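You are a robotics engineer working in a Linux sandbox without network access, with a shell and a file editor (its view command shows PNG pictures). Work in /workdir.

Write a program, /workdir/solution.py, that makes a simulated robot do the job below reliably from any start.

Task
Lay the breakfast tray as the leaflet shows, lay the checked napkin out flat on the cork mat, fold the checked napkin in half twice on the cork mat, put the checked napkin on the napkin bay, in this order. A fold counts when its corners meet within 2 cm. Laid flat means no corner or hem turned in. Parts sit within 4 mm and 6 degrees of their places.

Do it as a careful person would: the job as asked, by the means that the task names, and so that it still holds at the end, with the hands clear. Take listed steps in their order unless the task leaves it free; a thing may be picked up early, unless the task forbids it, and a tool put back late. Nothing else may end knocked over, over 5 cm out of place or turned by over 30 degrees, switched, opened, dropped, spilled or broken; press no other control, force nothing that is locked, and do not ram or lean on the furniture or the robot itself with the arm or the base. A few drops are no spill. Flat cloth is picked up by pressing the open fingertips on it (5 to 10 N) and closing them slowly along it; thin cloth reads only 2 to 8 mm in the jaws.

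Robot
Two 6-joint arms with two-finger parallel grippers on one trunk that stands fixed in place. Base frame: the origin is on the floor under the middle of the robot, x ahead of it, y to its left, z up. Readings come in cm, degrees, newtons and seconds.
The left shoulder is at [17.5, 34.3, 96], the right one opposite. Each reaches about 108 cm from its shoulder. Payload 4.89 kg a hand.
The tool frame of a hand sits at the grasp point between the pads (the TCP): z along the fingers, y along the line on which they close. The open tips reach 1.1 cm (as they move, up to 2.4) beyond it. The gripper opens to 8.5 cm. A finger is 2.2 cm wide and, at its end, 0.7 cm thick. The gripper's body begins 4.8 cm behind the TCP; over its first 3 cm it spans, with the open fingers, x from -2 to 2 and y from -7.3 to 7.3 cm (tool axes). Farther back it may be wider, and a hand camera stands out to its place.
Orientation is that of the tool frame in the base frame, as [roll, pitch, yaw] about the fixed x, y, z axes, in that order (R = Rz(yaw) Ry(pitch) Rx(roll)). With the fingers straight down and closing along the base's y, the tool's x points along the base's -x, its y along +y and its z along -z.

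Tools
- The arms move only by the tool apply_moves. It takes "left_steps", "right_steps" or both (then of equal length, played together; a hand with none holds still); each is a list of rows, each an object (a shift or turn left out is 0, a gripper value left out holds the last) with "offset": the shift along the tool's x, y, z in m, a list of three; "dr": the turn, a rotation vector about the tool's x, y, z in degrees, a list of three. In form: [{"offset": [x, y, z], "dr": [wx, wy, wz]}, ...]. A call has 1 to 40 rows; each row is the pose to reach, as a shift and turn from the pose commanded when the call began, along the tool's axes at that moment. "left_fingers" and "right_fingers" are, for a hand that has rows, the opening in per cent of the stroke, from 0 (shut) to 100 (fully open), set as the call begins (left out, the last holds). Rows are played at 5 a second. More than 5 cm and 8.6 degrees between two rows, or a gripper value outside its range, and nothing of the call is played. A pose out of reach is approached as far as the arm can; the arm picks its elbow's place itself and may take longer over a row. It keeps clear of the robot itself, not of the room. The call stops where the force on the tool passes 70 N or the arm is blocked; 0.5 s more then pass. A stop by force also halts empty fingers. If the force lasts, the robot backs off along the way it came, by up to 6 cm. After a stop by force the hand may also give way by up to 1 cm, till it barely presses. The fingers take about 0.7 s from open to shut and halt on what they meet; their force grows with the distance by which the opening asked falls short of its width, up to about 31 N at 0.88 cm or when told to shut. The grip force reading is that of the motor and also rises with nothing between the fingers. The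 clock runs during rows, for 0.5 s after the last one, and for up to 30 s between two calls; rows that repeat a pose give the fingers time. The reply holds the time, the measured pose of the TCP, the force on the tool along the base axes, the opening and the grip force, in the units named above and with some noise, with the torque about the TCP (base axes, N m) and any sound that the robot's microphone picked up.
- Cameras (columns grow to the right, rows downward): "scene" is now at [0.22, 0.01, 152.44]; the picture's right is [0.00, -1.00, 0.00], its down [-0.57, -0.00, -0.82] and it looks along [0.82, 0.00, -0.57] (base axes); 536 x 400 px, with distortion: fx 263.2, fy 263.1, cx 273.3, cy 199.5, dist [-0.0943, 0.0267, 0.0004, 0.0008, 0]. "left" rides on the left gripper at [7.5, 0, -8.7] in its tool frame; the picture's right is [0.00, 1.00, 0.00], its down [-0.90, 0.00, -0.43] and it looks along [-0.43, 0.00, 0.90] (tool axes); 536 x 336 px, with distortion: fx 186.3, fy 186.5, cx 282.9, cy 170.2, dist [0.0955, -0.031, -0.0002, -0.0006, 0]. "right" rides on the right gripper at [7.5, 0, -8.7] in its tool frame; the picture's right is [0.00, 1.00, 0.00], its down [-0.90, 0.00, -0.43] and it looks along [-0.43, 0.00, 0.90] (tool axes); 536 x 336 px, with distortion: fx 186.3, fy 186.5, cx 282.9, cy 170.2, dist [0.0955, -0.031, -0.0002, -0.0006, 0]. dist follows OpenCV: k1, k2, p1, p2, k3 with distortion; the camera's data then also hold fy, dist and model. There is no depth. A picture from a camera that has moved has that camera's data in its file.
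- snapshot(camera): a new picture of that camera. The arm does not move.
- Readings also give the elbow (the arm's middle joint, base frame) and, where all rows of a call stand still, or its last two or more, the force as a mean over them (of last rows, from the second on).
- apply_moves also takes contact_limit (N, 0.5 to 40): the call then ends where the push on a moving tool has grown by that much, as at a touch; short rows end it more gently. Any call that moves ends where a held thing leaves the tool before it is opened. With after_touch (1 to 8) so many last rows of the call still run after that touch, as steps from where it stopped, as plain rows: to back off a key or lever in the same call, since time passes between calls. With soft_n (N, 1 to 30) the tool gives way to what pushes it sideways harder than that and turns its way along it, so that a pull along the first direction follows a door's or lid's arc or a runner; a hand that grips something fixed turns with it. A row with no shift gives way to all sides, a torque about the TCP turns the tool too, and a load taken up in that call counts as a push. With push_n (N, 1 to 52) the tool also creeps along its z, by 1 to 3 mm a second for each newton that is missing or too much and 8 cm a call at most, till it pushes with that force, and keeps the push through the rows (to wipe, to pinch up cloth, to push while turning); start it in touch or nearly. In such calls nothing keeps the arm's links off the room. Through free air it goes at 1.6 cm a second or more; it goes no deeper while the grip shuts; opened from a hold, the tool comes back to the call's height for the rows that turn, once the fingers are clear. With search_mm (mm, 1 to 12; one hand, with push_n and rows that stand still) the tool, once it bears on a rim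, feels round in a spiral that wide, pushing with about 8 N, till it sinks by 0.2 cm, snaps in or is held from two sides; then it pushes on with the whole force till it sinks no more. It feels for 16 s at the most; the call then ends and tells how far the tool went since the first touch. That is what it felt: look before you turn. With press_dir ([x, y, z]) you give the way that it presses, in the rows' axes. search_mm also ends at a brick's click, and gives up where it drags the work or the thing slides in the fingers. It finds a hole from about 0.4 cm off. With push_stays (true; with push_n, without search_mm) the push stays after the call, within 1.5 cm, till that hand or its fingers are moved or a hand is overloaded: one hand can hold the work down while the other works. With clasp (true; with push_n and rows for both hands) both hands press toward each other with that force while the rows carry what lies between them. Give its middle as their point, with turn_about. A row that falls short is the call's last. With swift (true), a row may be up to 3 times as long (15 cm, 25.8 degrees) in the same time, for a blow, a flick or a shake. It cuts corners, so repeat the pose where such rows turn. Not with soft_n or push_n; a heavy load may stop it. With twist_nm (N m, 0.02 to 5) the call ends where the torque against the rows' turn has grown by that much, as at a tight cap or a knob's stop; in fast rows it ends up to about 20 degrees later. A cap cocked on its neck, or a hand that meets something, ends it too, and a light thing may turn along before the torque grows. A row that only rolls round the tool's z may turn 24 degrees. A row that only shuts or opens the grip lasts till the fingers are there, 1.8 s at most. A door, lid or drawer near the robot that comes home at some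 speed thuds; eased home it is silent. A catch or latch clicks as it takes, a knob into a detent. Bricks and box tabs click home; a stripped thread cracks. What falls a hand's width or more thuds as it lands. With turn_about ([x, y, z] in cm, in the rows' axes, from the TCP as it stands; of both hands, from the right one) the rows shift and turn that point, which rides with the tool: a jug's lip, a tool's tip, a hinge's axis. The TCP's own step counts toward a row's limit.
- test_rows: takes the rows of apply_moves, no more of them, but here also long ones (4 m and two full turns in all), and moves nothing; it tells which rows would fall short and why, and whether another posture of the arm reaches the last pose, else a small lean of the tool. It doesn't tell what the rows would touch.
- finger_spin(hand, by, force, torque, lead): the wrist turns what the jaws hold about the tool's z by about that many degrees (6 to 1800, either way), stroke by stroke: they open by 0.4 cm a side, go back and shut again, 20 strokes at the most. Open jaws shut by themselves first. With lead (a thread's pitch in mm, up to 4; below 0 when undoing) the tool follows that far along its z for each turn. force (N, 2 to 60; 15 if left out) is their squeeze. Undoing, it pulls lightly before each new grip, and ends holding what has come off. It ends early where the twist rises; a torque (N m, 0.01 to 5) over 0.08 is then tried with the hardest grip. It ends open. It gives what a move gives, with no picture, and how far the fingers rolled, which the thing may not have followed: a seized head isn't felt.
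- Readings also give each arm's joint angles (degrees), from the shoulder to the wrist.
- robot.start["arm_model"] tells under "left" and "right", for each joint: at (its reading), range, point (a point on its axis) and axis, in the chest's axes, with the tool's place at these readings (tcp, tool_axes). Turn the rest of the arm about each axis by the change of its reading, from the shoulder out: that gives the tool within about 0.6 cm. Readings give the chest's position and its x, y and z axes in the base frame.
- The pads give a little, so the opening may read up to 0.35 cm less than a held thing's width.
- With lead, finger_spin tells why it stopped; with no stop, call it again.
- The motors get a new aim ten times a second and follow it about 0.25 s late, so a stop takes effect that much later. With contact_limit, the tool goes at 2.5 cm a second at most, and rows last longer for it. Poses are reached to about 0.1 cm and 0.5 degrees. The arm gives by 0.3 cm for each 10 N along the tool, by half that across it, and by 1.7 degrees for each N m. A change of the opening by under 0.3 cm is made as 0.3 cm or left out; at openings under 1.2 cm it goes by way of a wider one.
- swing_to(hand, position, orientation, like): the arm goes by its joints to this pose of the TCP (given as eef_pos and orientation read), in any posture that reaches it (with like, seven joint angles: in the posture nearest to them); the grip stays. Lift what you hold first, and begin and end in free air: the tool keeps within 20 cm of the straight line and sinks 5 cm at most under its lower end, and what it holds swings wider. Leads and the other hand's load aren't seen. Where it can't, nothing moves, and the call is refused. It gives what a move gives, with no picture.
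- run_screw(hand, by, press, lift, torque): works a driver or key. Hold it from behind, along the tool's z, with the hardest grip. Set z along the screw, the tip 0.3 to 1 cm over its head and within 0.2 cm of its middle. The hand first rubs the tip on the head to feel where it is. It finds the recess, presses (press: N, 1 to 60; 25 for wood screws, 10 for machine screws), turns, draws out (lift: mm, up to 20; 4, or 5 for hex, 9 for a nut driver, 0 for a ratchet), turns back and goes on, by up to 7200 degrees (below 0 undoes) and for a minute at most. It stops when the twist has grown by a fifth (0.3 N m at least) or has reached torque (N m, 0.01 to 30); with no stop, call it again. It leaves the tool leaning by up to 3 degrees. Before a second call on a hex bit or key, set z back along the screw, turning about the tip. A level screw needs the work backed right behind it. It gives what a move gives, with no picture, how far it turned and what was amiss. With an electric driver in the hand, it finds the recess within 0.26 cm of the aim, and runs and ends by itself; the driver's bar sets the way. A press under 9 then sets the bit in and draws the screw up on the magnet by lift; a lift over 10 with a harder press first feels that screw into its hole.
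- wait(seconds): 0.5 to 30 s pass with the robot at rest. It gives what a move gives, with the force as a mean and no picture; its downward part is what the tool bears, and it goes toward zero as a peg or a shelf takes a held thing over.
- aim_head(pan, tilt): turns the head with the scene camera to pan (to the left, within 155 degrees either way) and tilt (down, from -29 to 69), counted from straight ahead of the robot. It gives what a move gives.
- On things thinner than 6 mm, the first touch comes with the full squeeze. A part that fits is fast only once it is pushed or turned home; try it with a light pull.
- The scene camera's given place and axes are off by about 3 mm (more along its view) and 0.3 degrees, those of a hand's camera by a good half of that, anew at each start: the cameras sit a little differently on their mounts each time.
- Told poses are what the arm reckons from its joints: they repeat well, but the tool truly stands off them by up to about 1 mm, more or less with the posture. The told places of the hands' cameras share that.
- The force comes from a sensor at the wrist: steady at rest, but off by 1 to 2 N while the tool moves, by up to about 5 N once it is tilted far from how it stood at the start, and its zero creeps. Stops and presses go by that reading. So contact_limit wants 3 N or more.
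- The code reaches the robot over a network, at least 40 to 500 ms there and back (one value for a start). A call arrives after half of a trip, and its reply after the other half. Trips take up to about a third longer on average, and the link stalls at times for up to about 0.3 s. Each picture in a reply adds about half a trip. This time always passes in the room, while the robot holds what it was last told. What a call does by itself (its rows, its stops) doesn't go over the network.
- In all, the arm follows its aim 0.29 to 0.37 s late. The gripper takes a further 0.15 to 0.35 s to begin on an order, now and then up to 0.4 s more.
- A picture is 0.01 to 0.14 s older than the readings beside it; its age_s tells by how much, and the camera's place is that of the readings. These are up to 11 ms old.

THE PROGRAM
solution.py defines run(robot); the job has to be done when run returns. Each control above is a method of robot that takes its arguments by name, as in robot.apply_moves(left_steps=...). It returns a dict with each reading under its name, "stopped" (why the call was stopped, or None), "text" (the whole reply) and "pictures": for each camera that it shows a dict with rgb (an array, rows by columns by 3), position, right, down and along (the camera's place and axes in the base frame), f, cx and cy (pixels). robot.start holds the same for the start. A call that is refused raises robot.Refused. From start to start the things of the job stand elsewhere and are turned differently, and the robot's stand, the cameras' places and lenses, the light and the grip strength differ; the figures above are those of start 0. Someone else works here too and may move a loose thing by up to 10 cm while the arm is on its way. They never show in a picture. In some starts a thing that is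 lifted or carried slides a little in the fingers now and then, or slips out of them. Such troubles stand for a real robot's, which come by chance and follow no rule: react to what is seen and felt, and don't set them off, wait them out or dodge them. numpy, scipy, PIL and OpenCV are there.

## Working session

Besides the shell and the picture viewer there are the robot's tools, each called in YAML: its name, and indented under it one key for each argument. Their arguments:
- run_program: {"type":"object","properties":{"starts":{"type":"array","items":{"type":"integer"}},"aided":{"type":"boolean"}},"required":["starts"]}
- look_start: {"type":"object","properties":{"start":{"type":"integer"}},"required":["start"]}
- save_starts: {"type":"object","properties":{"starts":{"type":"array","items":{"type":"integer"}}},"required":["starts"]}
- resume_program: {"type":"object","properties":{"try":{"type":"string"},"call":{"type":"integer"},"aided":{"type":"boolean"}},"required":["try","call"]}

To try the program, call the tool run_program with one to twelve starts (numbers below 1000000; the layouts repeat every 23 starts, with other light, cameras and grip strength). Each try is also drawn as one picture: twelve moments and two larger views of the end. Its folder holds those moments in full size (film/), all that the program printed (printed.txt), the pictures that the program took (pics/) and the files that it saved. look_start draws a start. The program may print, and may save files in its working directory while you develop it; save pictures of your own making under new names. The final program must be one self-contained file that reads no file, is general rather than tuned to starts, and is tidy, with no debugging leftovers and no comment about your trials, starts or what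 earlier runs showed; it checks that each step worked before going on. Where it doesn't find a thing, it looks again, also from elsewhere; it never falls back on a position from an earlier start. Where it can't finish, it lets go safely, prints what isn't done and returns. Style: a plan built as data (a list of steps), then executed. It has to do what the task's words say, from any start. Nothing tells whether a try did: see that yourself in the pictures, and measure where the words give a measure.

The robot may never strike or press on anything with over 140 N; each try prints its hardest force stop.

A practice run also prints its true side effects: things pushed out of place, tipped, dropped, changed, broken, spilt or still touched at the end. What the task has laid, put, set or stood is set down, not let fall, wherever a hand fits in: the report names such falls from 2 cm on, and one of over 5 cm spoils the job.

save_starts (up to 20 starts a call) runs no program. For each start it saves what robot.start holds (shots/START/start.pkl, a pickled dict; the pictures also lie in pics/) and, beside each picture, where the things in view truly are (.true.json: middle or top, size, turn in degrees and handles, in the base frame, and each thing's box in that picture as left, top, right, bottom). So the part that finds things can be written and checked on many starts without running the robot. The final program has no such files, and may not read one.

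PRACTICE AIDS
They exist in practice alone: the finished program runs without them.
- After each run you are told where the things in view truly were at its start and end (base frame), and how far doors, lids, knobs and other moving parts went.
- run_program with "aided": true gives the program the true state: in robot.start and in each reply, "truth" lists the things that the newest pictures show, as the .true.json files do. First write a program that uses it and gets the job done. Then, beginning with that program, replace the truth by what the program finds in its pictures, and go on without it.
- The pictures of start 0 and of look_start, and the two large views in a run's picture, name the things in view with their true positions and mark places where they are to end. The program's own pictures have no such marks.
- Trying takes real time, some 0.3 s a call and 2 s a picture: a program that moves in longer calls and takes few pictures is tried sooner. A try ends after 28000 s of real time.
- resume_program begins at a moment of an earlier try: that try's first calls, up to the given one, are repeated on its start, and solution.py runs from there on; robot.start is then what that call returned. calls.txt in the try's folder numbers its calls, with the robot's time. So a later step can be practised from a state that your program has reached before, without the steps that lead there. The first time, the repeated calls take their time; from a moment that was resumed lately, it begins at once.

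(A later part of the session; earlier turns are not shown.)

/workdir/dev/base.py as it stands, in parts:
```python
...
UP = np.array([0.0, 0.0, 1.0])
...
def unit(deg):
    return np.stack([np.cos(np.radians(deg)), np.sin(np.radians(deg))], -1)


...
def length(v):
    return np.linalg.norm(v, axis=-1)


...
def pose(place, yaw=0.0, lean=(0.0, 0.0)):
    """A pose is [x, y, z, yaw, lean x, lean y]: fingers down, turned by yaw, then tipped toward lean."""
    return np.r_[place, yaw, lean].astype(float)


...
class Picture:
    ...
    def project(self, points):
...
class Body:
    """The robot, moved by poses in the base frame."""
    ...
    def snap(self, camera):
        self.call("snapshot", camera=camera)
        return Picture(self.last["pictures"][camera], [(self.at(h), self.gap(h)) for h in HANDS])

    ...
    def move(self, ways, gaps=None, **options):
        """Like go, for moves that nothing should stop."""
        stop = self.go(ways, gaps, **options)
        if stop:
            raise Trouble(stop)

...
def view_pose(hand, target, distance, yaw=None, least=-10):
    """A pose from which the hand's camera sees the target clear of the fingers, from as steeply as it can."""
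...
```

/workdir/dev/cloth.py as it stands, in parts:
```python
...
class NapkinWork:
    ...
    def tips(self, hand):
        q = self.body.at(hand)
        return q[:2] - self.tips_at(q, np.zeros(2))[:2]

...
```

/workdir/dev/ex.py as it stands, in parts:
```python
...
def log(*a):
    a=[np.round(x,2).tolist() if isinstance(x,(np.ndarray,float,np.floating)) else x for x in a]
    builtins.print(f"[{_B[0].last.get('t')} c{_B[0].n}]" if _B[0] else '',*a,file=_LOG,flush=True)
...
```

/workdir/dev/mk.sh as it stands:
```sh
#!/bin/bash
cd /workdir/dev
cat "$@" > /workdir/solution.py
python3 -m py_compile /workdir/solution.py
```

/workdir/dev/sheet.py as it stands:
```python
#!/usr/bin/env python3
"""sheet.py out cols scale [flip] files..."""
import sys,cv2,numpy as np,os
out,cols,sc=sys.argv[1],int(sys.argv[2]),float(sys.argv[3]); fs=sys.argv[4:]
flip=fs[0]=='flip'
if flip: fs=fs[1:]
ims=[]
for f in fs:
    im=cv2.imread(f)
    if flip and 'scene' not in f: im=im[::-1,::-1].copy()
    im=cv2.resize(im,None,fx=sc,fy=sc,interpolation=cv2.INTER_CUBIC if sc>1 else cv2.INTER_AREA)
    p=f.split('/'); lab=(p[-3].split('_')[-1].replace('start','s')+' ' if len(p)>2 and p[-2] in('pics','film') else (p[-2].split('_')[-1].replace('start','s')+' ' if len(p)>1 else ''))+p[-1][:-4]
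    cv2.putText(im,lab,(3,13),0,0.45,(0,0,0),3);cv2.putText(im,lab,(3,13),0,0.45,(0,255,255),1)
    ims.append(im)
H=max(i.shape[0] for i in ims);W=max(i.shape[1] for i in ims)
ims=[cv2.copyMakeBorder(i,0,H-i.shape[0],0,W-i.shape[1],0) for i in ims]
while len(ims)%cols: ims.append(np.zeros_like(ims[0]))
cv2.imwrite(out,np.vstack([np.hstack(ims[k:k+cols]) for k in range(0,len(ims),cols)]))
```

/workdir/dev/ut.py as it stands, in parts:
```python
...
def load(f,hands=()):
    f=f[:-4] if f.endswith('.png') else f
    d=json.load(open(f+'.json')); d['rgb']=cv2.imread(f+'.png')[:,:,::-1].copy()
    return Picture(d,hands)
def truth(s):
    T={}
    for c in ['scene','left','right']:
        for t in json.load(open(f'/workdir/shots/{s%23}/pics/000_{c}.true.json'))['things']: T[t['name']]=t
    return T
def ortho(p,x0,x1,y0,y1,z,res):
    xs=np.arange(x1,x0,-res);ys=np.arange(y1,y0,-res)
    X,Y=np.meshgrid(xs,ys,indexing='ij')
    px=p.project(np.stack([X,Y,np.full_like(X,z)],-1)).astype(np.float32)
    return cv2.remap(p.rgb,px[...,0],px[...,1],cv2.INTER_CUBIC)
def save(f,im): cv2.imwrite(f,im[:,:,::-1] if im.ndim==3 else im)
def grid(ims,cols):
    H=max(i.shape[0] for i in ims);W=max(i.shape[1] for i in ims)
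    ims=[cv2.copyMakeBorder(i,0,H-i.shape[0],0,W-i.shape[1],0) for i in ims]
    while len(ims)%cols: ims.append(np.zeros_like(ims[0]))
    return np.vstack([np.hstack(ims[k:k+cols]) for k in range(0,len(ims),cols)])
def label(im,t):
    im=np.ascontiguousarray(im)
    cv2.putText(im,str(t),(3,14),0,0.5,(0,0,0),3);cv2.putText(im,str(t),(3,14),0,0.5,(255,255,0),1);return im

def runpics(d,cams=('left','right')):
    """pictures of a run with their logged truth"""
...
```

View /workdir/tmp/z.png

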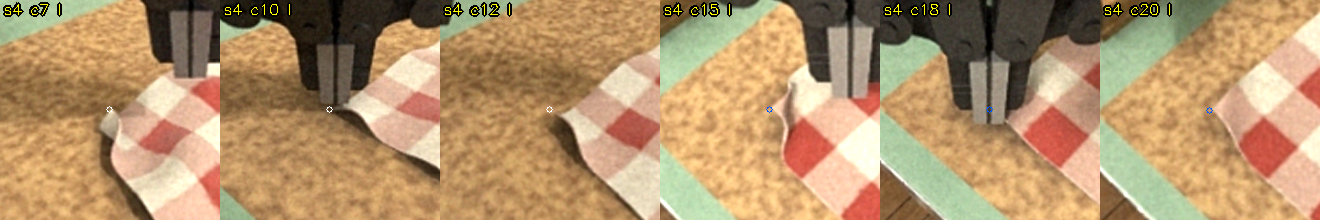

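```bash
cd /workdir
python3 - <<'E'
import json
for s in range(23):
    T={}
    for c in ['scene','left','right']:
        for t in json.load(open(f'/workdir/shots/{s}/pics/000_{c}.true.json'))['things']: T[t['name']]=t
    import pickle
    st=pickle.load(open(f'/workdir/shots/{s}/start.pkl','rb'))
    b=T['napkin bay']['top']; M=(round(b[0]+8.4),round(b[1]-34.5))
    f=lambda n: (lambda c:f"{c[0]-M[0]:.0f},{c[1]-M[1]:.0f}")(T[n].get('centre') or T[n].get('middle')) if n in T else '-'
    print(s,M,[f(n) for n in ['juice glass','salt shaker','marmalade pot','egg cup','marmalade pot lid','boiled egg','checked napkin']],'L',[round(x) for x in st['left_eef_pos']],'R',[round(x) for x in st['right_eef_pos']],st['head pan, tilt'])
print([ (k,{a:b for a,b in v.items() if a!='name'}) for k,v in T.items()])
E
cat > dev/e14.py <<'E'

def run(robot):
    b = Body(robot)
    b.snap('scene')
    M=np.array(b.T['napkin bay']['top'])[:2]+[8.4,-34.5]
    try:
        b.move({'right':pose([50,-50,102]),'left':view_pose('left',np.r_[M+[-4,30],74],45,0)},rest=2); b.snap('left')
        b.move({'left':view_pose('left',np.r_[M+[0,56],74],34,0)},rest=2); b.snap('left')
        b.move({'left':view_pose('left',np.r_[M+[9,34.5],74],24,0)},rest=2); b.snap('left')
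        b.move({'left':view_pose('left',np.r_[M+[8,56],74],24,0)},rest=2); b.snap('left')
        b.move({'left':view_pose('left',np.r_[M+[-8,56],74],24,0)},rest=2); b.snap('left')
    except Exception: print(traceback.format_exc()[-300:])
E
cd dev; ./mk.sh base.py vis.py ex.py cloth.py e14.py
```

```text
0 (85, -7) ['14,59', '8,52', '3,59', '-5,59', '-0,52', '-14,54', '-3,-3'] L [37, 64, 106] R [55, -23, 102] [0.0, 34.7]
1 (85, -12) ['13,58', '7,53', '3,60', '-7,63', '-7,56', '-15,59', '4,3'] L [39, 62, 107] R [51, -23, 102] [-1.9, 41.7]
2 (85, -7) ['13,59', '8,53', '3,60', '-7,61', '-6,54', '-15,56', '-4,-4'] L [56, 37, 98] R [53, -18, 102] [3.3, 43.9]
3 (85, -17) ['13,58', '8,51', '3,58', '-4,60', '-3,52', '-14,53', '5,-4'] L [65, 19, 104] R [66, -36, 99] [-1.6, 43.4]
4 (85, -12) ['13,60', '8,54', '3,60', '-8,60', '-3,54', '-14,54', '-3,-4'] L [42, 62, 100] R [54, -15, 108] [-2.1, 42.0]
5 (85, -7) ['13,59', '8,52', '3,60', '-8,60', '-3,53', '-15,55', '1,-2'] L [68, 39, 104] R [56, -25, 109] [2.9, 34.3]
6 (90, -12) ['13,61', '8,54', '2,60', '-8,59', '-3,53', '-14,52', '-3,2'] L [40, 62, 106] R [68, -27, 100] [-1.9, 41.0]
7 (85, -17) ['15,58', '9,52', '5,60', '-5,62', '-1,55', '-13,57', '7,-2'] L [41, 60, 104] R [58, -21, 100] [2.8, 40.9]
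8 (85, -12) ['13,56', '8,50', '3,57', '-7,57', '-7,50', '-14,52', '6,2'] L [40, 62, 101] R [70, -29, 104] [-1.7, 33.3]
9 (85, -7) ['13,58', '6,53', '2,61', '-6,63', '-4,56', '-15,59', '-1,7'] L [68, 29, 102] R [53, -18, 107] [4.2, 43.7]
10 (85, -7) ['13,59', '8,52', '2,59', '-5,62', '-3,54', '-15,54', '-4,5'] L [55, 25, 107] R [62, -17, 107] [8.6, 33.1]
11 (85, -12) ['12,58', '8,52', '2,58', '-8,58', '-0,52', '-15,52', '5,2'] L [41, 62, 101] R [59, -18, 103] [-0.4, 42.5]
12 (85, -12) ['13,59', '8,52', '3,59', '-7,60', '-3,54', '-14,54', '0,4'] L [53, 19, 104] R [53, -19, 107] [-3.3, 36.4]
13 (85, -2) ['13,58', '8,52', '3,58', '-7,58', '-4,51', '-14,52', '-3,5'] L [67, 36, 104] R [66, -24, 100] [1.7, 42.7]
14 (85, -7) ['12,58', '7,52', '2,59', '-8,60', '-6,53', '-15,54', '-4,-2'] L [69, 31, 103] R [72, -26, 99] [-1.0, 42.5]
15 (90, -12) ['13,59', '8,53', '3,60', '-4,63', '-3,55', '-15,56', '-5,-3'] L [39, 62, 103] R [61, -28, 104] [-1.0, 40.3]
16 (85, -7) ['14,61', '8,54', '3,61', '-7,62', '-7,55', '-14,57', '2,-2'] L [65, 35, 108] R [62, -14, 106] [3.2, 43.1]
17 (85, -7) ['14,62', '9,55', '3,62', '-7,61', '-2,55', '-13,55', '-4,-5'] L [38, 64, 106] R [52, -20, 102] [5.9, 37.1]
18 (85, 3) ['14,58', '9,51', '3,57', '-7,57', '-2,51', '-13,51', '-2,1'] L [55, 45, 105] R [55, -8, 104] [6.9, 43.7]
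19 (85, -17) ['13,57', '7,52', '2,59', '-6,60', '-6,53', '-15,55', '-3,2'] L [60, 22, 105] R [59, -23, 106] [-1.8, 33.1]
20 (85, -7) ['13,57', '8,50', '2,57', '-8,57', '-3,51', '-14,51', '5,-1'] L [71, 36, 100] R [53, -17, 101] [-0.8, 42.6]
21 (85, -17) ['13,57', '8,50', '3,57', '-9,59', '-3,51', '-14,51', '-2,-3'] L [42, 60, 108] R [58, -26, 101] [-3.1, 42.4]
22 (85, -2) ['14,60', '9,53', '3,60', '-7,59', '-2,53', '-14,53', '-2,6'] L [39, 66, 105] R [55, -11, 101] [0.5, 42.2]
[('juice glass', {'centre': [98.5, 58.2, 78.2], 'size': [5.6, 5.5, 7.5], 'yaw': 4.0, 'tilt': 0, 'foot_top_z': [74.4, 81.9], 'box': [524, 272, 576, 317]}), ('salt shaker', {'centre': [94.0, 51.3, 77.6], 'size': [3.0, 3.0, 6.5], 'yaw': 4.0, 'tilt': 0, 'foot_top_z': [74.4, 80.9], 'box': [512, 265, 550, 296]}), ('marmalade pot', {'centre': [88.0, 57.6, 76.6], 'size': [4.8, 4.8, 4.4], 'yaw': 4.0, 'tilt': 0, 'foot_top_z': [74.4, 78.8], 'box': [544, 245, 580, 275]}), ('egg cup', {'centre': [77.8, 57.1, 76.3], 'size': [4.7, 4.7, 3.8], 'yaw': 4.0, 'tilt': 0, 'foot_top_z': [74.4, 78.2], 'box': [567, 215, 582, 237]}), ('marmalade pot lid', {'centre': [83.0, 51.3, 75.8], 'size': [4.9, 4.9, 2.9], 'yaw': 4.0, 'tilt': 0, 'foot_top_z': [74.4, 77.3], 'box': [533, 232, 558, 249]}), ('boiled egg', {'centre': [71.5, 50.7, 77.5], 'size': [4.3, 4.3, 5.6], 'yaw': 4.0, 'tilt': 0, 'foot_top_z': [74.7, 80.3], 'box': [565, 193, 582, 217]}), ('checked napkin', {'centre': [83.1, 4.0, 76.0], 'corners': [[83.6, 15.1, 75.4], [74.8, 13.9, 74.1], [81.0, -3.7, 74.7], [88.3, -3.8, 74.4]], 'top_z': 79.9, 'own_corners': [[77.6, 4.3, 74.1], [88.3, -3.8, 74.4], [82.1, -2.2, 78.1], [74.8, 13.9, 74.1]], 'lies_open': 0.18, 'box': [308, 208, 391, 263]}), ('cork mat', {'top': [85.0, -2.0, 74.0], 'size': [43.0, 43.0], 'yaw': -90.0}), ('napkin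 bay', {'top': [76.6, 32.5, 74.6], 'size': [19.6, 19.6], 'yaw': -90.0})]
```

run_program:
  starts: [0,6,18,26,33,58]
  aided: true

```text
start 0: the program ran to its end; ended at 15 s after 11 calls; force stops 0; side effects: none; picture: runs/021_start0/film.png
truly, at the start (base frame, cm): juice glass middle [98.5, 51.9, 78.2], turned -1.0 degrees; salt shaker middle [93.3, 45.5, 77.6], turned -1.0 degrees; marmalade pot middle [88.0, 52.3, 76.6], turned -1.0 degrees; egg cup middle [79.9, 51.8, 76.3], turned 94.0 degrees; marmalade pot lid middle [84.5, 45.3, 75.9], turned 177.0 degrees; boiled egg middle [70.9, 47.0, 77.5], turned -1.0 degrees; checked napkin middle [82.2, -10.0, 76.2], its own corners [[75.4, -9.8, 74.1], [85.2, -18.0, 74.3], [80.0, -14.5, 78.3], [72.6, -2.9, 74.1]], 19% lying open; cork mat top [85.0, -7.0, 74.0], turned -90.0 degrees; napkin bay top [76.6, 27.5, 74.6], turned -90.0 degrees
truly, at the end (base frame, cm): juice glass middle [98.5, 51.9, 78.2], turned -1.0 degrees; salt shaker middle [93.3, 45.5, 77.6], turned -1.0 degrees; marmalade pot middle [88.0, 52.3, 76.6], turned -1.0 degrees; egg cup middle [79.9, 51.8, 76.3], turned 94.0 degrees; marmalade pot lid middle [84.5, 45.3, 75.9], turned 177.0 degrees; boiled egg middle [70.9, 47.0, 77.5], turned -1.0 degrees; checked napkin middle [82.2, -10.0, 76.2], its own corners [[75.4, -9.8, 74.1], [85.2, -18.0, 74.3], [80.0, -14.5, 78.3], [72.6, -2.9, 74.1]], 19% lying open; napkin bay top [76.6, 27.5, 74.6], turned -90.0 degrees; crockery tray middle [84.9, 49.7, 75.0], turned -91.0 degrees; breakfast tray middle [85.0, 27.5, 74.9], turned -90.0 degrees; breakfast leaflet middle [118.5, 25.2, 87.3], turned -91.0 degrees

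start 6: the program ran to its end; ended at 15 s after 11 calls; force stops 0; side effects: none; picture: runs/021_start6/film.png
truly, at the start (base frame, cm): juice glass middle [102.6, 48.8, 78.2], turned 6.0 degrees; salt shaker middle [98.3, 41.8, 77.6], turned 6.0 degrees; marmalade pot middle [92.1, 47.9, 76.6], turned 6.0 degrees; egg cup middle [82.0, 47.1, 76.3], turned 6.0 degrees; marmalade pot lid middle [87.3, 41.4, 75.8], turned 6.0 degrees; boiled egg middle [75.8, 40.4, 77.5], turned 6.0 degrees; checked napkin middle [87.2, -10.1, 75.9], its own corners [[80.8, -7.4, 74.1], [88.0, -18.9, 74.3], [84.6, -14.7, 78.1], [81.0, 1.2, 74.1]], 20% lying open; napkin bay top [81.6, 22.5, 74.6], turned -90.0 degrees
truly, at the end (base frame, cm): juice glass middle [102.6, 48.8, 78.2], turned 6.0 degrees; salt shaker middle [98.3, 41.8, 77.6], turned 6.0 degrees; marmalade pot middle [92.1, 47.9, 76.6], turned 6.0 degrees; egg cup middle [82.0, 47.1, 76.3], turned 6.0 degrees; marmalade pot lid middle [87.3, 41.4, 75.8], turned 6.0 degrees; boiled egg middle [75.8, 40.4, 77.5], turned 6.0 degrees; checked napkin middle [87.2, -10.1, 75.9], its own corners [[80.8, -7.4, 74.1], [88.0, -18.9, 74.3], [84.6, -14.7, 78.1], [81.0, 1.2, 74.1]], 20% lying open; napkin bay top [81.6, 22.5, 74.6], turned -90.0 degrees; crockery tray middle [89.4, 44.9, 75.0], turned -84.0 degrees; breakfast tray middle [90.0, 22.5, 74.9], turned -90.0 degrees

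start 18: the program ran to its end; ended at 14 s after 11 calls; force stops 0; side effects: none; picture: runs/021_start18/film.png
truly, at the start (base frame, cm): juice glass middle [98.9, 60.7, 78.2], turned 2.0 degrees; salt shaker middle [94.2, 54.0, 77.6], turned 2.0 degrees; marmalade pot middle [88.4, 60.4, 76.6], turned 2.0 degrees; egg cup middle [78.2, 60.3, 76.3], turned 2.0 degrees; marmalade pot lid middle [83.2, 54.3, 75.8], turned 2.0 degrees; boiled egg middle [71.7, 54.0, 77.5], turned 2.0 degrees; checked napkin middle [82.7, 4.1, 75.8], its own corners [[78.1, 8.1, 74.3], [84.1, -4.2, 74.3], [79.5, 1.4, 78.1], [77.2, 15.2, 74.1]], 19% lying open; napkin bay top [76.6, 37.5, 74.6], turned -90.0 degrees; crockery tray middle [85.5, 57.6, 75.0], turned -88.0 degrees
truly, at the end (base frame, cm): juice glass middle [98.9, 60.7, 78.2], turned 2.0 degrees; salt shaker middle [94.2, 54.0, 77.6], turned 2.0 degrees; marmalade pot middle [88.4, 60.4, 76.6], turned 2.0 degrees; egg cup middle [78.2, 60.3, 76.3], turned 2.0 degrees; marmalade pot lid middle [83.2, 54.3, 75.8], turned 2.0 degrees; boiled egg middle [71.7, 54.0, 77.5], turned 2.0 degrees; checked napkin middle [82.7, 4.1, 75.8], its own corners [[78.1, 8.1, 74.3], [84.1, -4.2, 74.3], [79.5, 1.4, 78.1], [77.2, 15.2, 74.1]], 19% lying open; cork mat top [85.0, 3.0, 74.0], turned -90.0 degrees; napkin bay top [76.6, 37.5, 74.6], turned -90.0 degrees; crockery tray middle [85.5, 57.6, 75.0], turned -88.0 degrees; breakfast tray middle [85.0, 37.5, 74.9], turned -90.0 degrees; breakfast leaflet middle [120.2, 35.3, 87.3], turned -94.0 degrees; blue t-shirt middle [83.6, -65.7, 77.2], its own corners (two of the hem, then the upper outer ends) [[81.8, -66.6, 76.1], [83.9, -67.2, 74.1],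 [85.5, -59.7, 74.1], [86.0, -76.2, 74.8]], the middle of its top edge [89.8, -66.1, 74.1], 19% lying open

start 26: the program ran to its end; ended at 14 s after 11 calls; force stops 0; side effects: none; picture: runs/021_start26/film.png
truly, at the start (base frame, cm): juice glass middle [98.2, 40.7, 78.2], turned -2.0 degrees; salt shaker middle [93.0, 34.4, 77.6], turned -2.0 degrees; marmalade pot middle [87.7, 41.2, 76.6], turned -2.0 degrees; egg cup middle [80.7, 43.5, 76.3], turned 34.0 degrees; marmalade pot lid middle [82.0, 35.5, 75.8], turned -2.0 degrees; boiled egg middle [70.5, 36.1, 77.5], turned -2.0 degrees; checked napkin middle [89.6, -21.3, 76.0], its own corners [[84.6, -18.4, 74.1], [87.0, -31.7, 74.3], [88.9, -22.5, 81.1], [93.2, -10.5, 74.1]], 19% lying open; cork mat top [85.0, -17.0, 74.0], turned -90.0 degrees; napkin bay top [76.6, 17.5, 74.6], turned -90.0 degrees
truly, at the end (base frame, cm): juice glass middle [98.2, 40.7, 78.2], turned -2.0 degrees; salt shaker middle [93.0, 34.4, 77.6], turned -2.0 degrees; marmalade pot middle [87.7, 41.2, 76.6], turned -2.0 degrees; egg cup middle [80.7, 43.5, 76.3], turned 34.0 degrees; marmalade pot lid middle [82.0, 35.5, 75.8], turned -2.0 degrees; boiled egg middle [70.5, 36.1, 77.5], turned -2.0 degrees; checked napkin middle [89.6, -21.3, 76.0], its own corners [[84.6, -18.4, 74.1], [87.0, -31.7, 74.3], [88.9, -22.5, 81.1], [93.2, -10.5, 74.1]], 19% lying open; cork mat top [85.0, -17.0, 74.0], turned -90.0 degrees; napkin bay top [76.6, 17.5, 74.6], turned -90.0 degrees; crockery tray middle [84.6, 38.6, 75.0], turned -92.0 degrees; breakfast tray middle [85.0, 17.5, 74.9], turned -90.0 degrees

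start 33: the program ran to its end; ended at 13 s after 11 calls; force stops 0; side effects: none; picture: runs/021_start33/film.png
truly, at the start (base frame, cm): juice glass middle [97.9, 51.8, 78.2], turned -2.0 degrees; salt shaker middle [92.7, 45.5, 77.6], turned -2.0 degrees; marmalade pot middle [87.4, 52.3, 76.6], turned -2.0 degrees; egg cup middle [79.7, 54.7, 76.3], turned -128.0 degrees; marmalade pot lid middle [81.7, 46.6, 75.8], turned -2.0 degrees; boiled egg middle [70.2, 47.2, 77.5], turned -2.0 degrees; checked napkin middle [81.5, -1.9, 76.1], its own corners [[76.6, 2.0, 74.1], [81.9, -10.4, 74.2], [79.0, -3.0, 79.6], [78.6, 9.5, 74.1]], 17% lying open; cork mat top [85.0, -7.0, 74.0], turned -90.0 degrees; napkin bay top [76.6, 27.5, 74.6], turned -90.0 degrees
truly, at the end (base frame, cm): juice glass middle [97.9, 51.8, 78.2], turned -2.0 degrees; salt shaker middle [92.7, 45.5, 77.6], turned -2.0 degrees; marmalade pot middle [87.4, 52.3, 76.6], turned -2.0 degrees; egg cup middle [79.7, 54.7, 76.3], turned -128.0 degrees; marmalade pot lid middle [81.7, 46.6, 75.8], turned -2.0 degrees; boiled egg middle [70.2, 47.2, 77.5], turned -2.0 degrees; checked napkin middle [81.5, -1.9, 76.1], its own corners [[76.6, 2.0, 74.1], [81.9, -10.4, 74.2], [79.0, -3.0, 79.6], [78.6, 9.5, 74.1]], 17% lying open; cork mat top [85.0, -7.0, 74.0], turned -90.0 degrees; napkin bay top [76.6, 27.5, 74.6], turned -90.0 degrees; crockery tray middle [84.3, 49.7, 75.0], turned -92.0 degrees; breakfast tray middle [85.0, 27.5, 74.9], turned -90.0 degrees; breakfast leaflet middle [120.1, 31.0, 87.3], turned -98.0 degrees

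start 58: the program ran to its end; ended at 15 s after 11 calls; force stops 0; side effects: none; picture: runs/021_start58/film.png
truly, at the start (base frame, cm): juice glass middle [98.3, 46.6, 78.2], turned -2.0 degrees; salt shaker middle [93.0, 40.4, 77.6], turned -2.0 degrees; marmalade pot middle [87.8, 47.3, 76.6], turned -2.0 degrees; egg cup middle [77.7, 48.0, 76.3], turned -2.0 degrees; marmalade pot lid middle [82.1, 41.6, 75.8], turned -2.0 degrees; boiled egg middle [70.6, 42.3, 77.5], turned -2.0 degrees; checked napkin middle [85.2, -8.5, 76.1], its own corners [[79.6, -5.0, 74.1], [85.5, -16.5, 74.1], [85.2, -8.3, 79.8], [81.5, 2.7, 74.1]], 18% lying open; cork mat top [85.0, -12.0, 74.0], turned -90.0 degrees; napkin bay top [76.6, 22.5, 74.6], turned -90.0 degrees; breakfast tray middle [85.0, 22.5, 74.9], turned -90.0 degrees; crockery tray middle [84.7, 44.7, 75.0], turned -92.0 degrees
truly, at the end (base frame, cm): juice glass middle [98.3, 46.6, 78.2], turned -2.0 degrees; salt shaker middle [93.0, 40.4, 77.6], turned -2.0 degrees; marmalade pot middle [87.8, 47.3, 76.6], turned -2.0 degrees; egg cup middle [77.7, 48.0, 76.3], turned -2.0 degrees; marmalade pot lid middle [82.1, 41.6, 75.8], turned -2.0 degrees; boiled egg middle [70.6, 42.3, 77.5], turned -2.0 degrees; checked napkin middle [85.2, -8.5, 76.1], its own corners [[79.6, -5.0, 74.1], [85.5, -16.5, 74.1], [85.2, -8.3, 79.8], [81.5, 2.7, 74.1]], 18% lying open; cork mat top [85.0, -12.0, 74.0], turned -90.0 degrees; napkin bay top [76.6, 22.5, 74.6], turned -90.0 degrees; crockery tray middle [84.7, 44.7, 75.0], turned -92.0 degrees; breakfast tray middle [85.0, 22.5, 74.9], turned -90.0 degrees
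```

```bash
cd /workdir/dev; ls ../runs/021_start0/pics | grep png | tr '\n' ' '; python3 sheet.py ../tmp/s.png 3 1.0 ../runs/021_start0/pics/00[1-9]*.png ../runs/021_start0/pics/01*.png ../runs/021_start26/pics/00[35]*.png  ../runs/021_start33/pics/005*.png
```

```text
000_left.png 000_right.png 000_scene.png 001_scene.png 003_left.png 006_left.png 008_left.png 011_left.png 013_left.png [ WARN:0@0.070] global loadsave.cpp:275 findDecoder imread_('../runs/021_start33/pics/005*.png'): can't open/read file: check file path/integrity
Traceback (most recent call last):
  File "/workdir/dev/sheet.py", line 11, in <module>
    im=cv2.resize(im,None,fx=sc,fy=sc,interpolation=cv2.INTER_CUBIC if sc>1 else cv2.INTER_AREA)
cv2.error: OpenCV(4.12.0) /io/opencv/modules/imgproc/src/resize.cpp:4208: error: (-215:Assertion failed) !ssize.empty() in function 'resize'
```

View /workdir/tmp/s.png

```text
The path /workdir/tmp/s.png does not exist. Please provide a valid path.
```

```bash
cd /workdir/dev; python3 sheet.py ../tmp/s.png 3 1.1 ../runs/021_start0/pics/00[1-9]*.png ../runs/021_start0/pics/01*.png ../runs/021_start26/pics/00[36]*.png  ../runs/021_start33/pics/006*.png
```

```text
(no output)
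```

View /workdir/tmp/s.png

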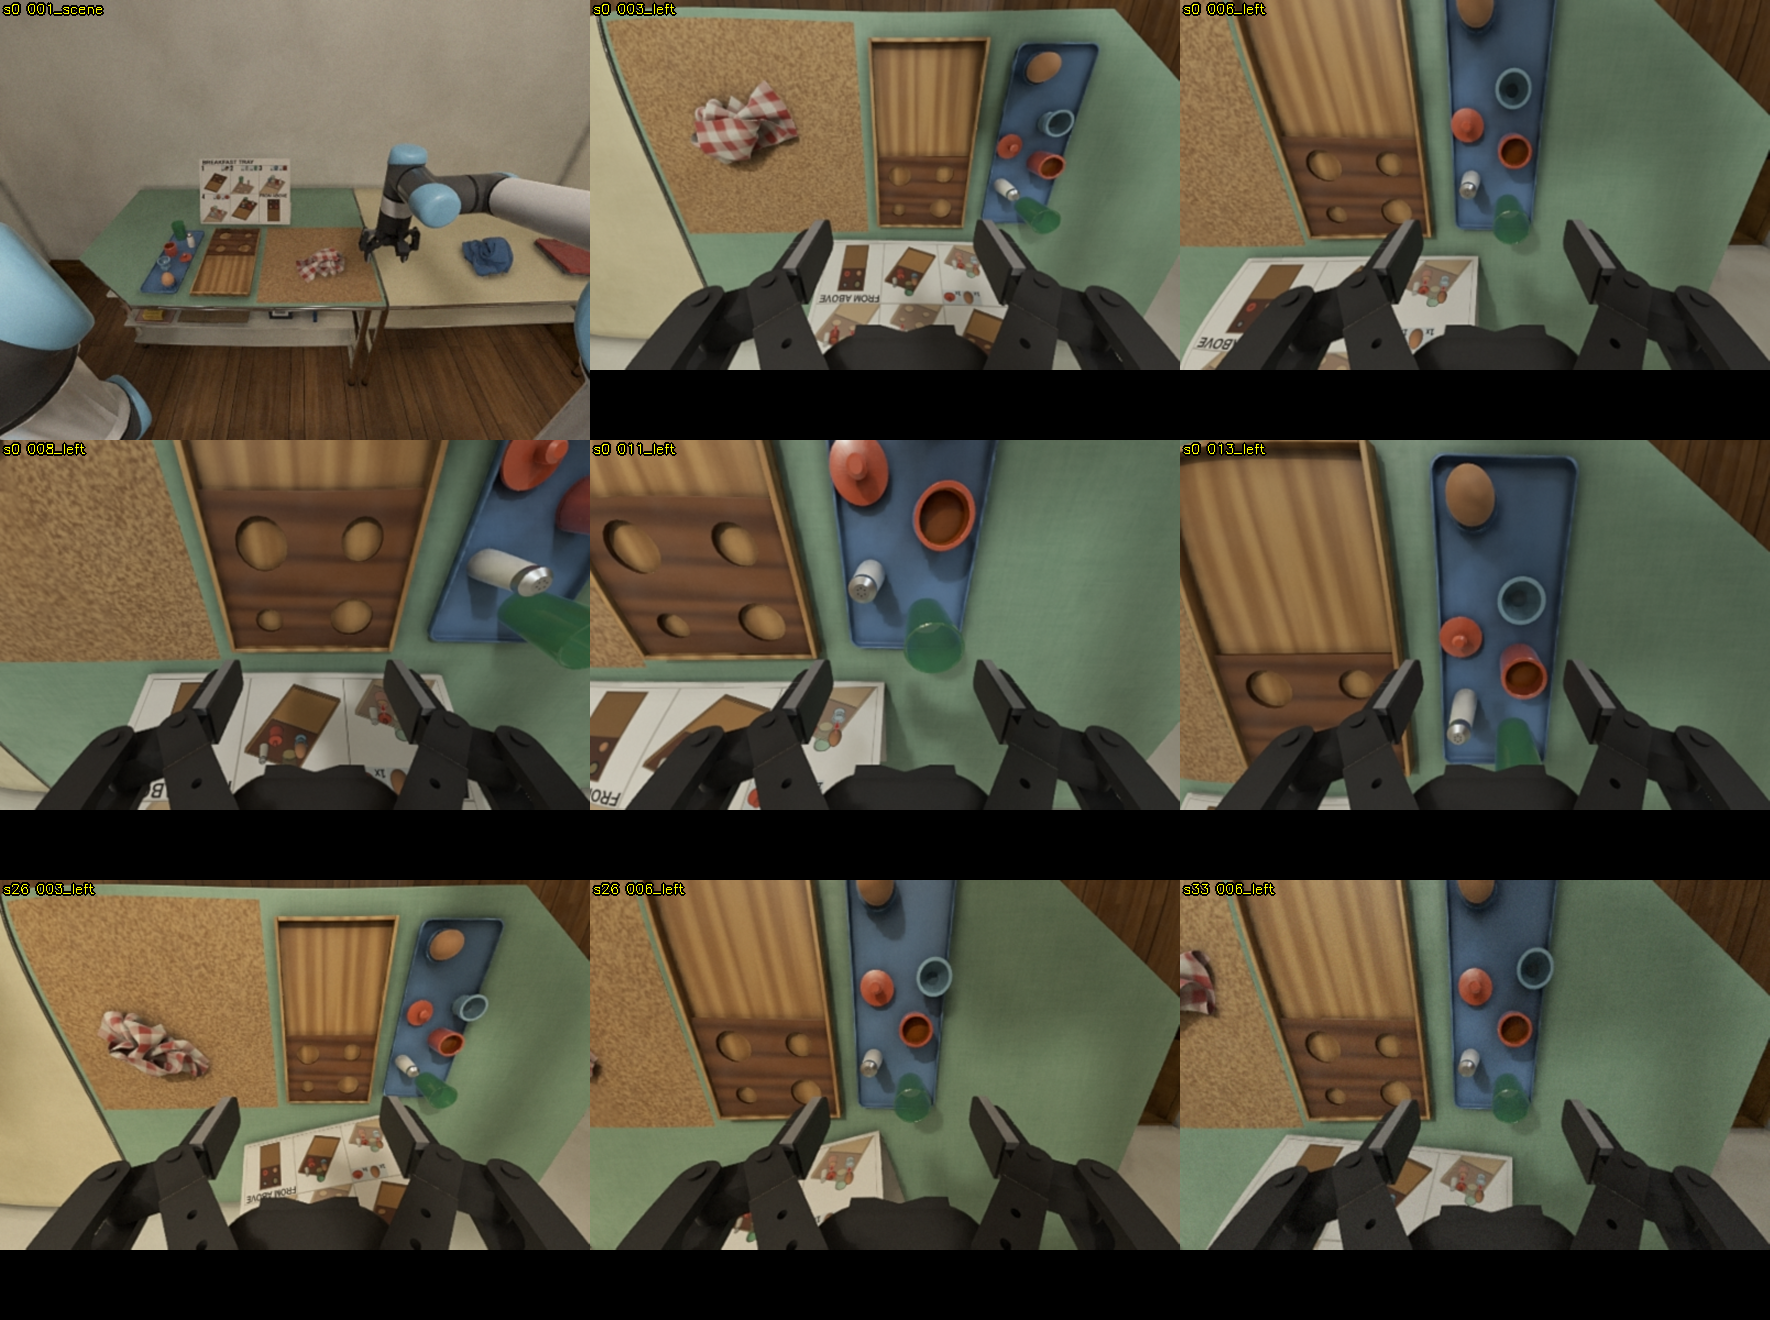

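```bash
cd /workdir/dev; cat > t3.py <<'E'
from ut import *
ps=list(runpics('/workdir/runs/021_start0',('left',)))
M=ps[0].M
ims=[]
for p in (ps[2],ps[3],ps[4]):
    im=ortho(p,M[0]-2,M[0]+20,M[1]+23,M[1]+46,75.4,0.04)
    im=np.ascontiguousarray(np.clip(im*1.5,0,255).astype(np.uint8))
    for x in range(0,20,2): cv2.line(im,(0,int((20-x)/.04)),(12,int((20-x)/.04)),(255,255,0)); cv2.putText(im,str(x),(14,int((20-x)/.04)+4),0,0.4,(255,255,0))
    for y in range(24,46,2): cv2.line(im,(int((46-y)/.04),0),(int((46-y)/.04),12),(255,255,0)); cv2.putText(im,str(y),(int((46-y)/.04)-8,24),0,0.4,(255,255,0))
    ims.append(im)
top=grid(ims,3)
# side-on rectified views of parts: vertical plane through the part facing the camera
ims=[]
T=truth(0)
for p,n in [(ps[2],'juice glass'),(ps[2],'salt shaker'),(ps[0],'marmalade pot'),(ps[0],'egg cup'),(ps[2],'marmalade pot lid'),(ps[0],'boiled egg')]:
    c=np.array(T[n]['centre']); d=(c-p.pos); r=length(d); d/=r; u=np.cross(d,UP); u/=length(u); v=np.cross(u,d)
    s=np.arange(-4.3,4.3,0.03); P=c+s[None,:,None]*u-s[:,None,None]*v
    px=p.project(P).astype(np.float32); im=cv2.remap(p.rgb,px[...,0],px[...,1],cv2.INTER_CUBIC)
    ims.append(label(np.clip(im*1.7,0,255).astype(np.uint8),f"{n[-5:]} el{np.degrees(np.arcsin(-d[2])):.0f}"))
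save('../tmp/s.png',grid([top,grid(ims,6)],1))
E
python3 t3.py
```

```text
(no output)
```

View /workdir/tmp/s.png

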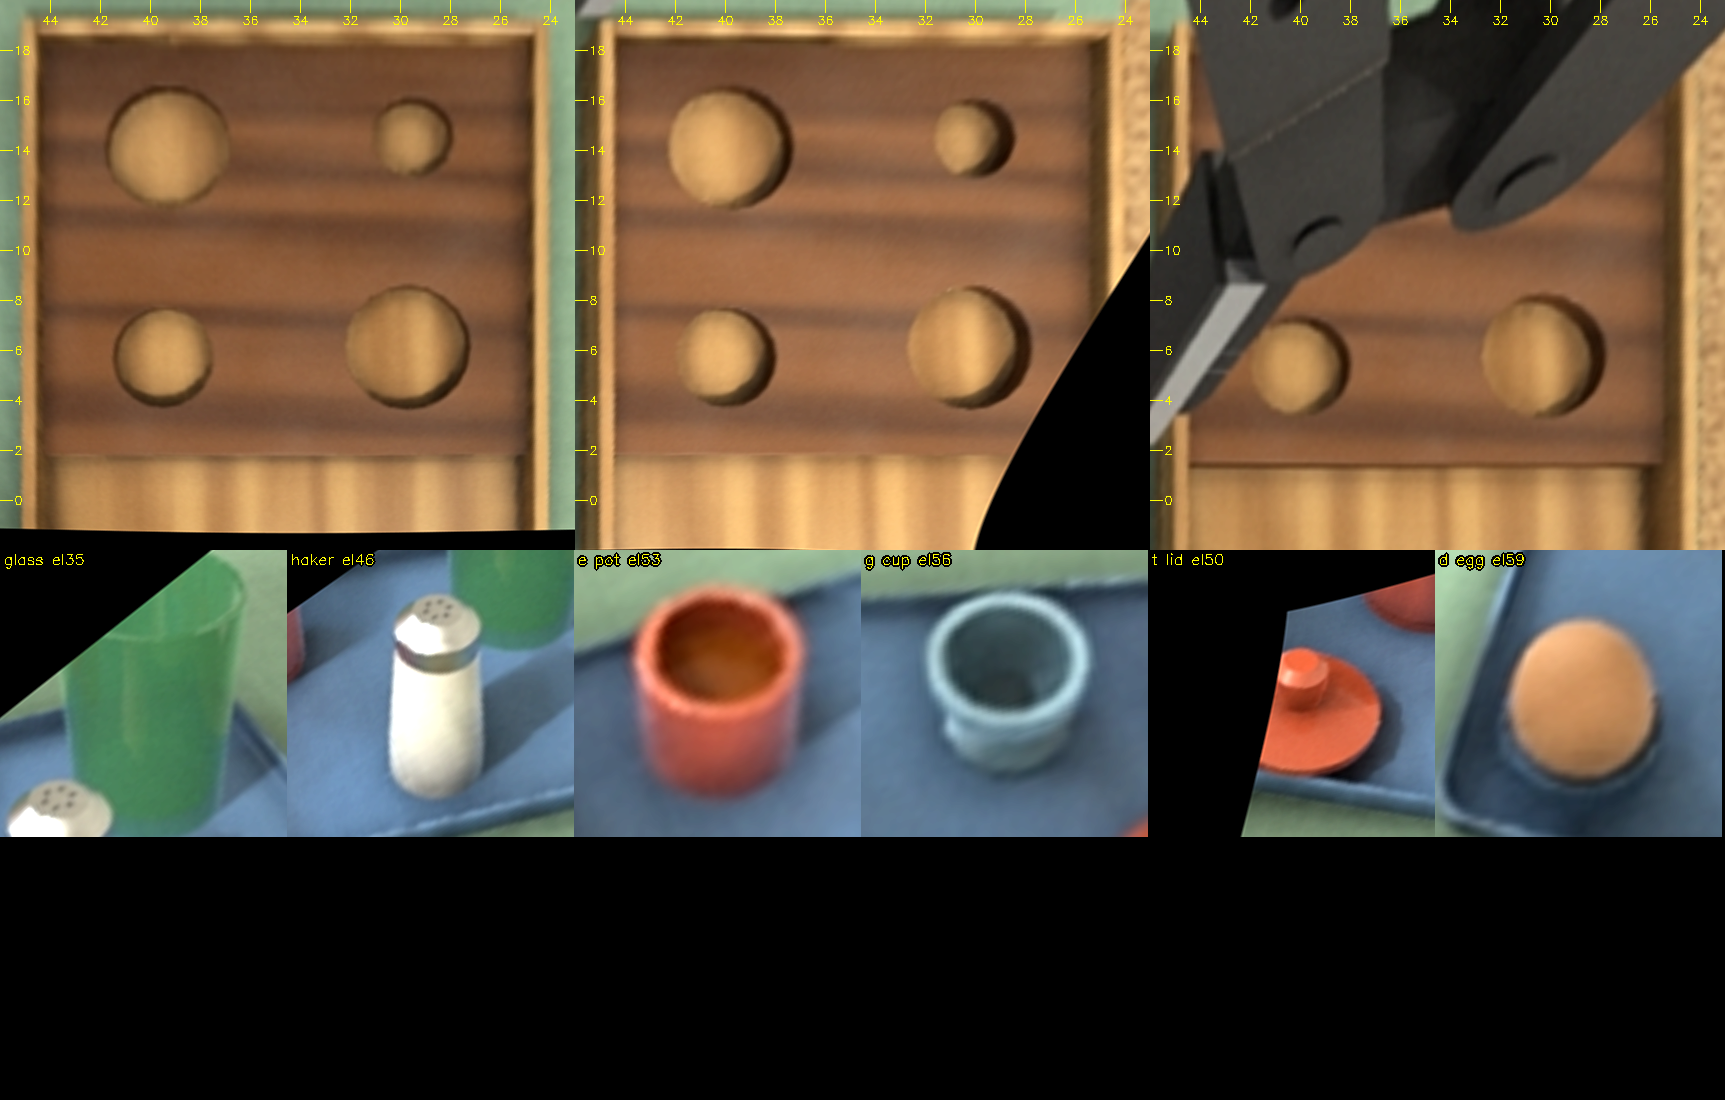

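```bash
cd /workdir/dev; cat > t4.py <<'E'
from ut import *
PS=[p for s in (0,6,18,26,33,58) for p in runpics(f'/workdir/runs/021_start{s}',('left',))]
for p in PS:
    p.log=cv2.GaussianBlur(np.log(p.rgb.astype(np.float32)+8),(0,0),0.6); p.TT=p.T
def samp(im,px): 
    px=px.astype(np.float32); sh=px.shape[:-1]
    return np.stack([ndimage.map_coordinates(im[...,k],[px[...,1].ravel(),px[...,0].ravel()],order=1,mode='nearest') for k in range(3)],-1).reshape(*sh,3)
A=unit(np.arange(0,360,7.5))
def well(p,c,r,z):
    ring=lambda r:p.project(np.c_[c+r*A,np.full(len(A),z)])
    e=ring(r); n=ring(r+0.05)-e; n/=length(n)[:,None]
    ok=p.free[np.clip(e[:,1].astype(int),0,335),np.clip(e[:,0].astype(int),0,535)]>0
    d=(samp(p.log,e+0.8*n)-samp(p.log,e-0.8*n)).mean(-1)
    far=(A@((c-p.pos[:2])/length(c-p.pos)))   # >0: wall visible (dark inside)
    return (np.where(far>0.15,d,np.where(far<-0.1,-d,0))*ok).mean()
W={'glass':(14.1,39.2,2.45),'salt':(14.5,29.5,1.55),'cup':(5.7,39.4,1.95),'pot':(6.1,29.7,2.45)}
for n,w in W.items():
    for z in (74.8,75.0,75.2):
        use=[p for i,p in enumerate(PS) if i%5 in(1,2,3,4)]
        r=optimize.minimize(lambda q:-sum(well(p,p.M[:2]+q[:2],q[2],z) for p in use),w,method='Nelder-Mead',options=dict(xatol=.01,fatol=1e-3,initial_simplex=np.vstack([w,w+0.15*np.eye(3)])))
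        print(n,z,r.x.round(2),round(-r.fun,2))
E
python3 t4.py
```

```text
Traceback (most recent call last):
  File "/workdir/dev/t4.py", line 20, in <module>
    r=optimize.minimize(lambda q:-sum(well(p,p.M[:2]+q[:2],q[2],z) for p in use),w,method='Nelder-Mead',options=dict(xatol=.01,fatol=1e-3,initial_simplex=np.vstack([w,w+0.15*np.eye(3)])))
  File "/workdir/dev/t4.py", line 20, in <lambda>
    r=optimize.minimize(lambda q:-sum(well(p,p.M[:2]+q[:2],q[2],z) for p in use),w,method='Nelder-Mead',options=dict(xatol=.01,fatol=1e-3,initial_simplex=np.vstack([w,w+0.15*np.eye(3)])))
                                  ~~~^^^^^^^^^^^^^^^^^^^^^^^^^^^^^^^^^^^^^^^^^^^
  File "/workdir/dev/t4.py", line 20, in <genexpr>
    r=optimize.minimize(lambda q:-sum(well(p,p.M[:2]+q[:2],q[2],z) for p in use),w,method='Nelder-Mead',options=dict(xatol=.01,fatol=1e-3,initial_simplex=np.vstack([w,w+0.15*np.eye(3)])))
                                      ~~~~^^^^^^^^^^^^^^^^^^^^^^^^
  File "/workdir/dev/t4.py", line 14, in well
    far=(A@((c-p.pos[:2])/length(c-p.pos)))   # >0: wall visible (dark inside)
                                 ~^~~~~~
ValueError: operands could not be broadcast together with shapes (2,) (3,) 
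```

```bash
cd /workdir/dev; sed -i 's|length(c-p.pos)))|length(np.r_[c,z]-p.pos)))|' t4.py; python3 t4.py
```

```text
glass 74.8 [14.46 39.12  2.56] 1.62
glass 75.0 [14.37 39.26  2.54] 1.79
glass 75.2 [14.3  39.35  2.48] 1.87
salt 74.8 [14.73 29.01  1.63] 2.56
salt 75.0 [14.67 29.18  1.61] 2.56
salt 75.2 [14.75 29.14  1.39] 2.5
cup 74.8 [ 5.75 39.27  2.03] 2.03
cup 75.0 [ 5.66 39.51  2.09] 2.11
cup 75.2 [ 5.69 39.57  2.  ] 2.31
pot 74.8 [ 6.15 28.83  2.2 ] 3.5
pot 75.0 [ 6.1  29.06  2.21] 3.58
pot 75.2 [ 6.04 29.1   2.08] 3.33
```

```bash
cd /workdir/dev; python3 - <<'E'
s=open('t4.py').read()
a=s.index('def well'); b=s.index("W={")
s=s[:a]+'''def well(p,c,r,z):
    sh=(c-p.pos[:2])*((74.6-z)/(p.pos[2]-74.6))   # floor circle seen in the top plane
    far=A@sh<0
    pts=c+r*A+far[:,None]*sh
    ring=lambda d:p.project(np.c_[pts+d*A,np.full(len(A),z)])
    e=ring(0); n=ring(0.05)-e; n/=length(n)[:,None]
    ok=p.free[np.clip(e[:,1].astype(int),0,335),np.clip(e[:,0].astype(int),0,535)]>0
    d=(samp(p.log,e-1.0*n)-samp(p.log,e+1.0*n))@[-0.8,1,0]
    return (d*ok).mean()
'''+s[b:]
s=s.replace('(74.8,75.0,75.2)','(74.9,75.0,75.1,75.2,75.3)')
open('t4.py','w').write(s)
E
python3 t4.py
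```

```text
glass 74.9 [14.34 39.34  2.37] 1.36
glass 75.0 [14.33 39.35  2.37] 1.34
glass 75.1 [14.31 39.36  2.38] 1.3
glass 75.2 [14.3  39.35  2.37] 1.27
glass 75.3 [14.31 39.33  2.35] 1.24
salt 74.9 [14.79 29.28  1.38] 1.69
salt 75.0 [14.78 29.29  1.39] 1.65
salt 75.1 [14.79 29.25  1.36] 1.62
salt 75.2 [14.79 29.24  1.35] 1.6
salt 75.3 [14.78 29.25  1.35] 1.56
cup 74.9 [ 5.84 39.55  1.82] 1.53
cup 75.0 [ 5.85 39.39  1.72] 1.52
cup 75.1 [ 5.82 39.4   1.74] 1.53
cup 75.2 [ 5.82 39.37  1.72] 1.53
cup 75.3 [ 5.81 39.38  1.73] 1.53
pot 74.9 [ 6.17 29.45  2.29] 1.5
pot 75.0 [ 6.23 28.94  1.86] 1.56
pot 75.1 [ 6.26 28.94  1.83] 1.57
pot 75.2 [ 6.27 28.92  1.81] 1.57
pot 75.3 [ 6.26 28.93  1.82] 1.58
```

```bash
cd /workdir/dev; python3 - <<'E'
s=open('t4.py').read()
a=s.index('def well'); b=s.index("W={")
s=s[:a]+'''def well(p,c,r,z):
    rs=r+np.arange(0.7,-0.55,-0.03)
    P=c+rs[None,:,None]*A[:,None]
    px=p.project(np.dstack([P,np.full(P.shape[:2],z)]))
    ok=(p.free[np.clip(px[...,1].astype(int),0,335),np.clip(px[...,0].astype(int),0,535)]>0).all(1)
    g=length(np.gradient(ndimage.gaussian_filter1d(samp(p.log,px),1.5,axis=1),axis=1))
    pk=(g==ndimage.maximum_filter1d(g,5,axis=1))&(g>0.45*g.max(1,keepdims=True)); pk[:,:2]=0
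    E=P[np.arange(len(A)),pk.argmax(1)][ok&pk.any(1)]
    if len(E)<36: return None
    f=optimize.least_squares(lambda q:length(E-q[:2])-q[2],np.r_[c,r],loss='cauchy',f_scale=0.05)
    return np.r_[f.x[:2]-p.M[:2],f.x[2],np.median(abs(f.fun))]
W={'glass':(14.3,39.35,2.5),'salt':(14.6,29.4,1.6),'cup':(5.75,39.45,2.0),'pot':(6.1,29.6,2.5)}
for z in (74.9,75.1):
  for n,w in W.items():
    for k in (1,2,3,4):
        R=[well(p,p.M[:2]+w[:2],w[2],z) for p in PS[k::5]]; R=np.array([r for r in R if r is not None])
        if len(R)>2: print(z,n,k,len(R),R.mean(0).round(2),R.std(0).round(2))
'''
open('t4.py','w').write(s)
E
python3 t4.py
```

```text
74.9 glass 2 6 [14.35 39.26  2.54  0.06] [0.17 0.15 0.06 0.02]
74.9 glass 3 6 [1.427e+01 3.916e+01 2.530e+00 2.000e-02] [0.14 0.17 0.02 0.  ]
74.9 salt 1 6 [14.61 29.13  1.64  0.04] [0.14 0.18 0.03 0.02]
74.9 salt 2 6 [14.72 29.19  1.65  0.05] [0.2  0.11 0.05 0.01]
74.9 salt 3 6 [1.466e+01 2.911e+01 1.630e+00 2.000e-02] [0.14 0.19 0.02 0.01]
74.9 cup 1 6 [ 5.64 39.33  2.05  0.06] [0.13 0.16 0.02 0.03]
74.9 cup 2 6 [5.670e+00 3.947e+01 2.060e+00 2.000e-02] [0.18 0.15 0.03 0.  ]
74.9 cup 3 6 [ 5.67 39.43  2.1   0.04] [0.12 0.09 0.14 0.04]
74.9 pot 1 6 [ 6.01 29.38  2.55  0.03] [0.15 0.18 0.02 0.01]
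74.9 pot 2 6 [6.08e+00 2.94e+01 2.56e+00 2.00e-02] [0.19 0.13 0.02 0.  ]
74.9 pot 3 6 [ 6.09 29.41  2.59  0.06] [0.09 0.13 0.13 0.08]
75.1 glass 2 6 [14.23 39.22  2.52  0.06] [0.21 0.16 0.03 0.02]
75.1 glass 3 6 [1.417e+01 3.931e+01 2.510e+00 2.000e-02] [0.16 0.17 0.02 0.  ]
75.1 salt 1 6 [14.56 29.35  1.63  0.08] [0.12 0.16 0.04 0.09]
75.1 salt 2 6 [14.6  29.25  1.65  0.04] [0.21 0.11 0.04 0.01]
75.1 salt 3 6 [1.455e+01 2.934e+01 1.610e+00 2.000e-02] [0.16 0.2  0.01 0.01]
75.1 cup 1 6 [ 5.59 39.44  2.04  0.05] [0.14 0.15 0.01 0.02]
75.1 cup 2 6 [5.630e+00 3.942e+01 2.040e+00 2.000e-02] [0.19 0.14 0.02 0.  ]
75.1 cup 3 6 [ 5.65 39.57  2.07  0.04] [0.12 0.09 0.13 0.03]
75.1 pot 1 6 [ 5.95 29.53  2.54  0.04] [0.17 0.19 0.02 0.01]
75.1 pot 2 6 [6.050e+00 2.945e+01 2.540e+00 2.000e-02] [0.2  0.13 0.02 0.  ]
75.1 pot 3 6 [6.010e+00 2.957e+01 2.510e+00 2.000e-02] [0.17 0.2  0.02 0.01]
```

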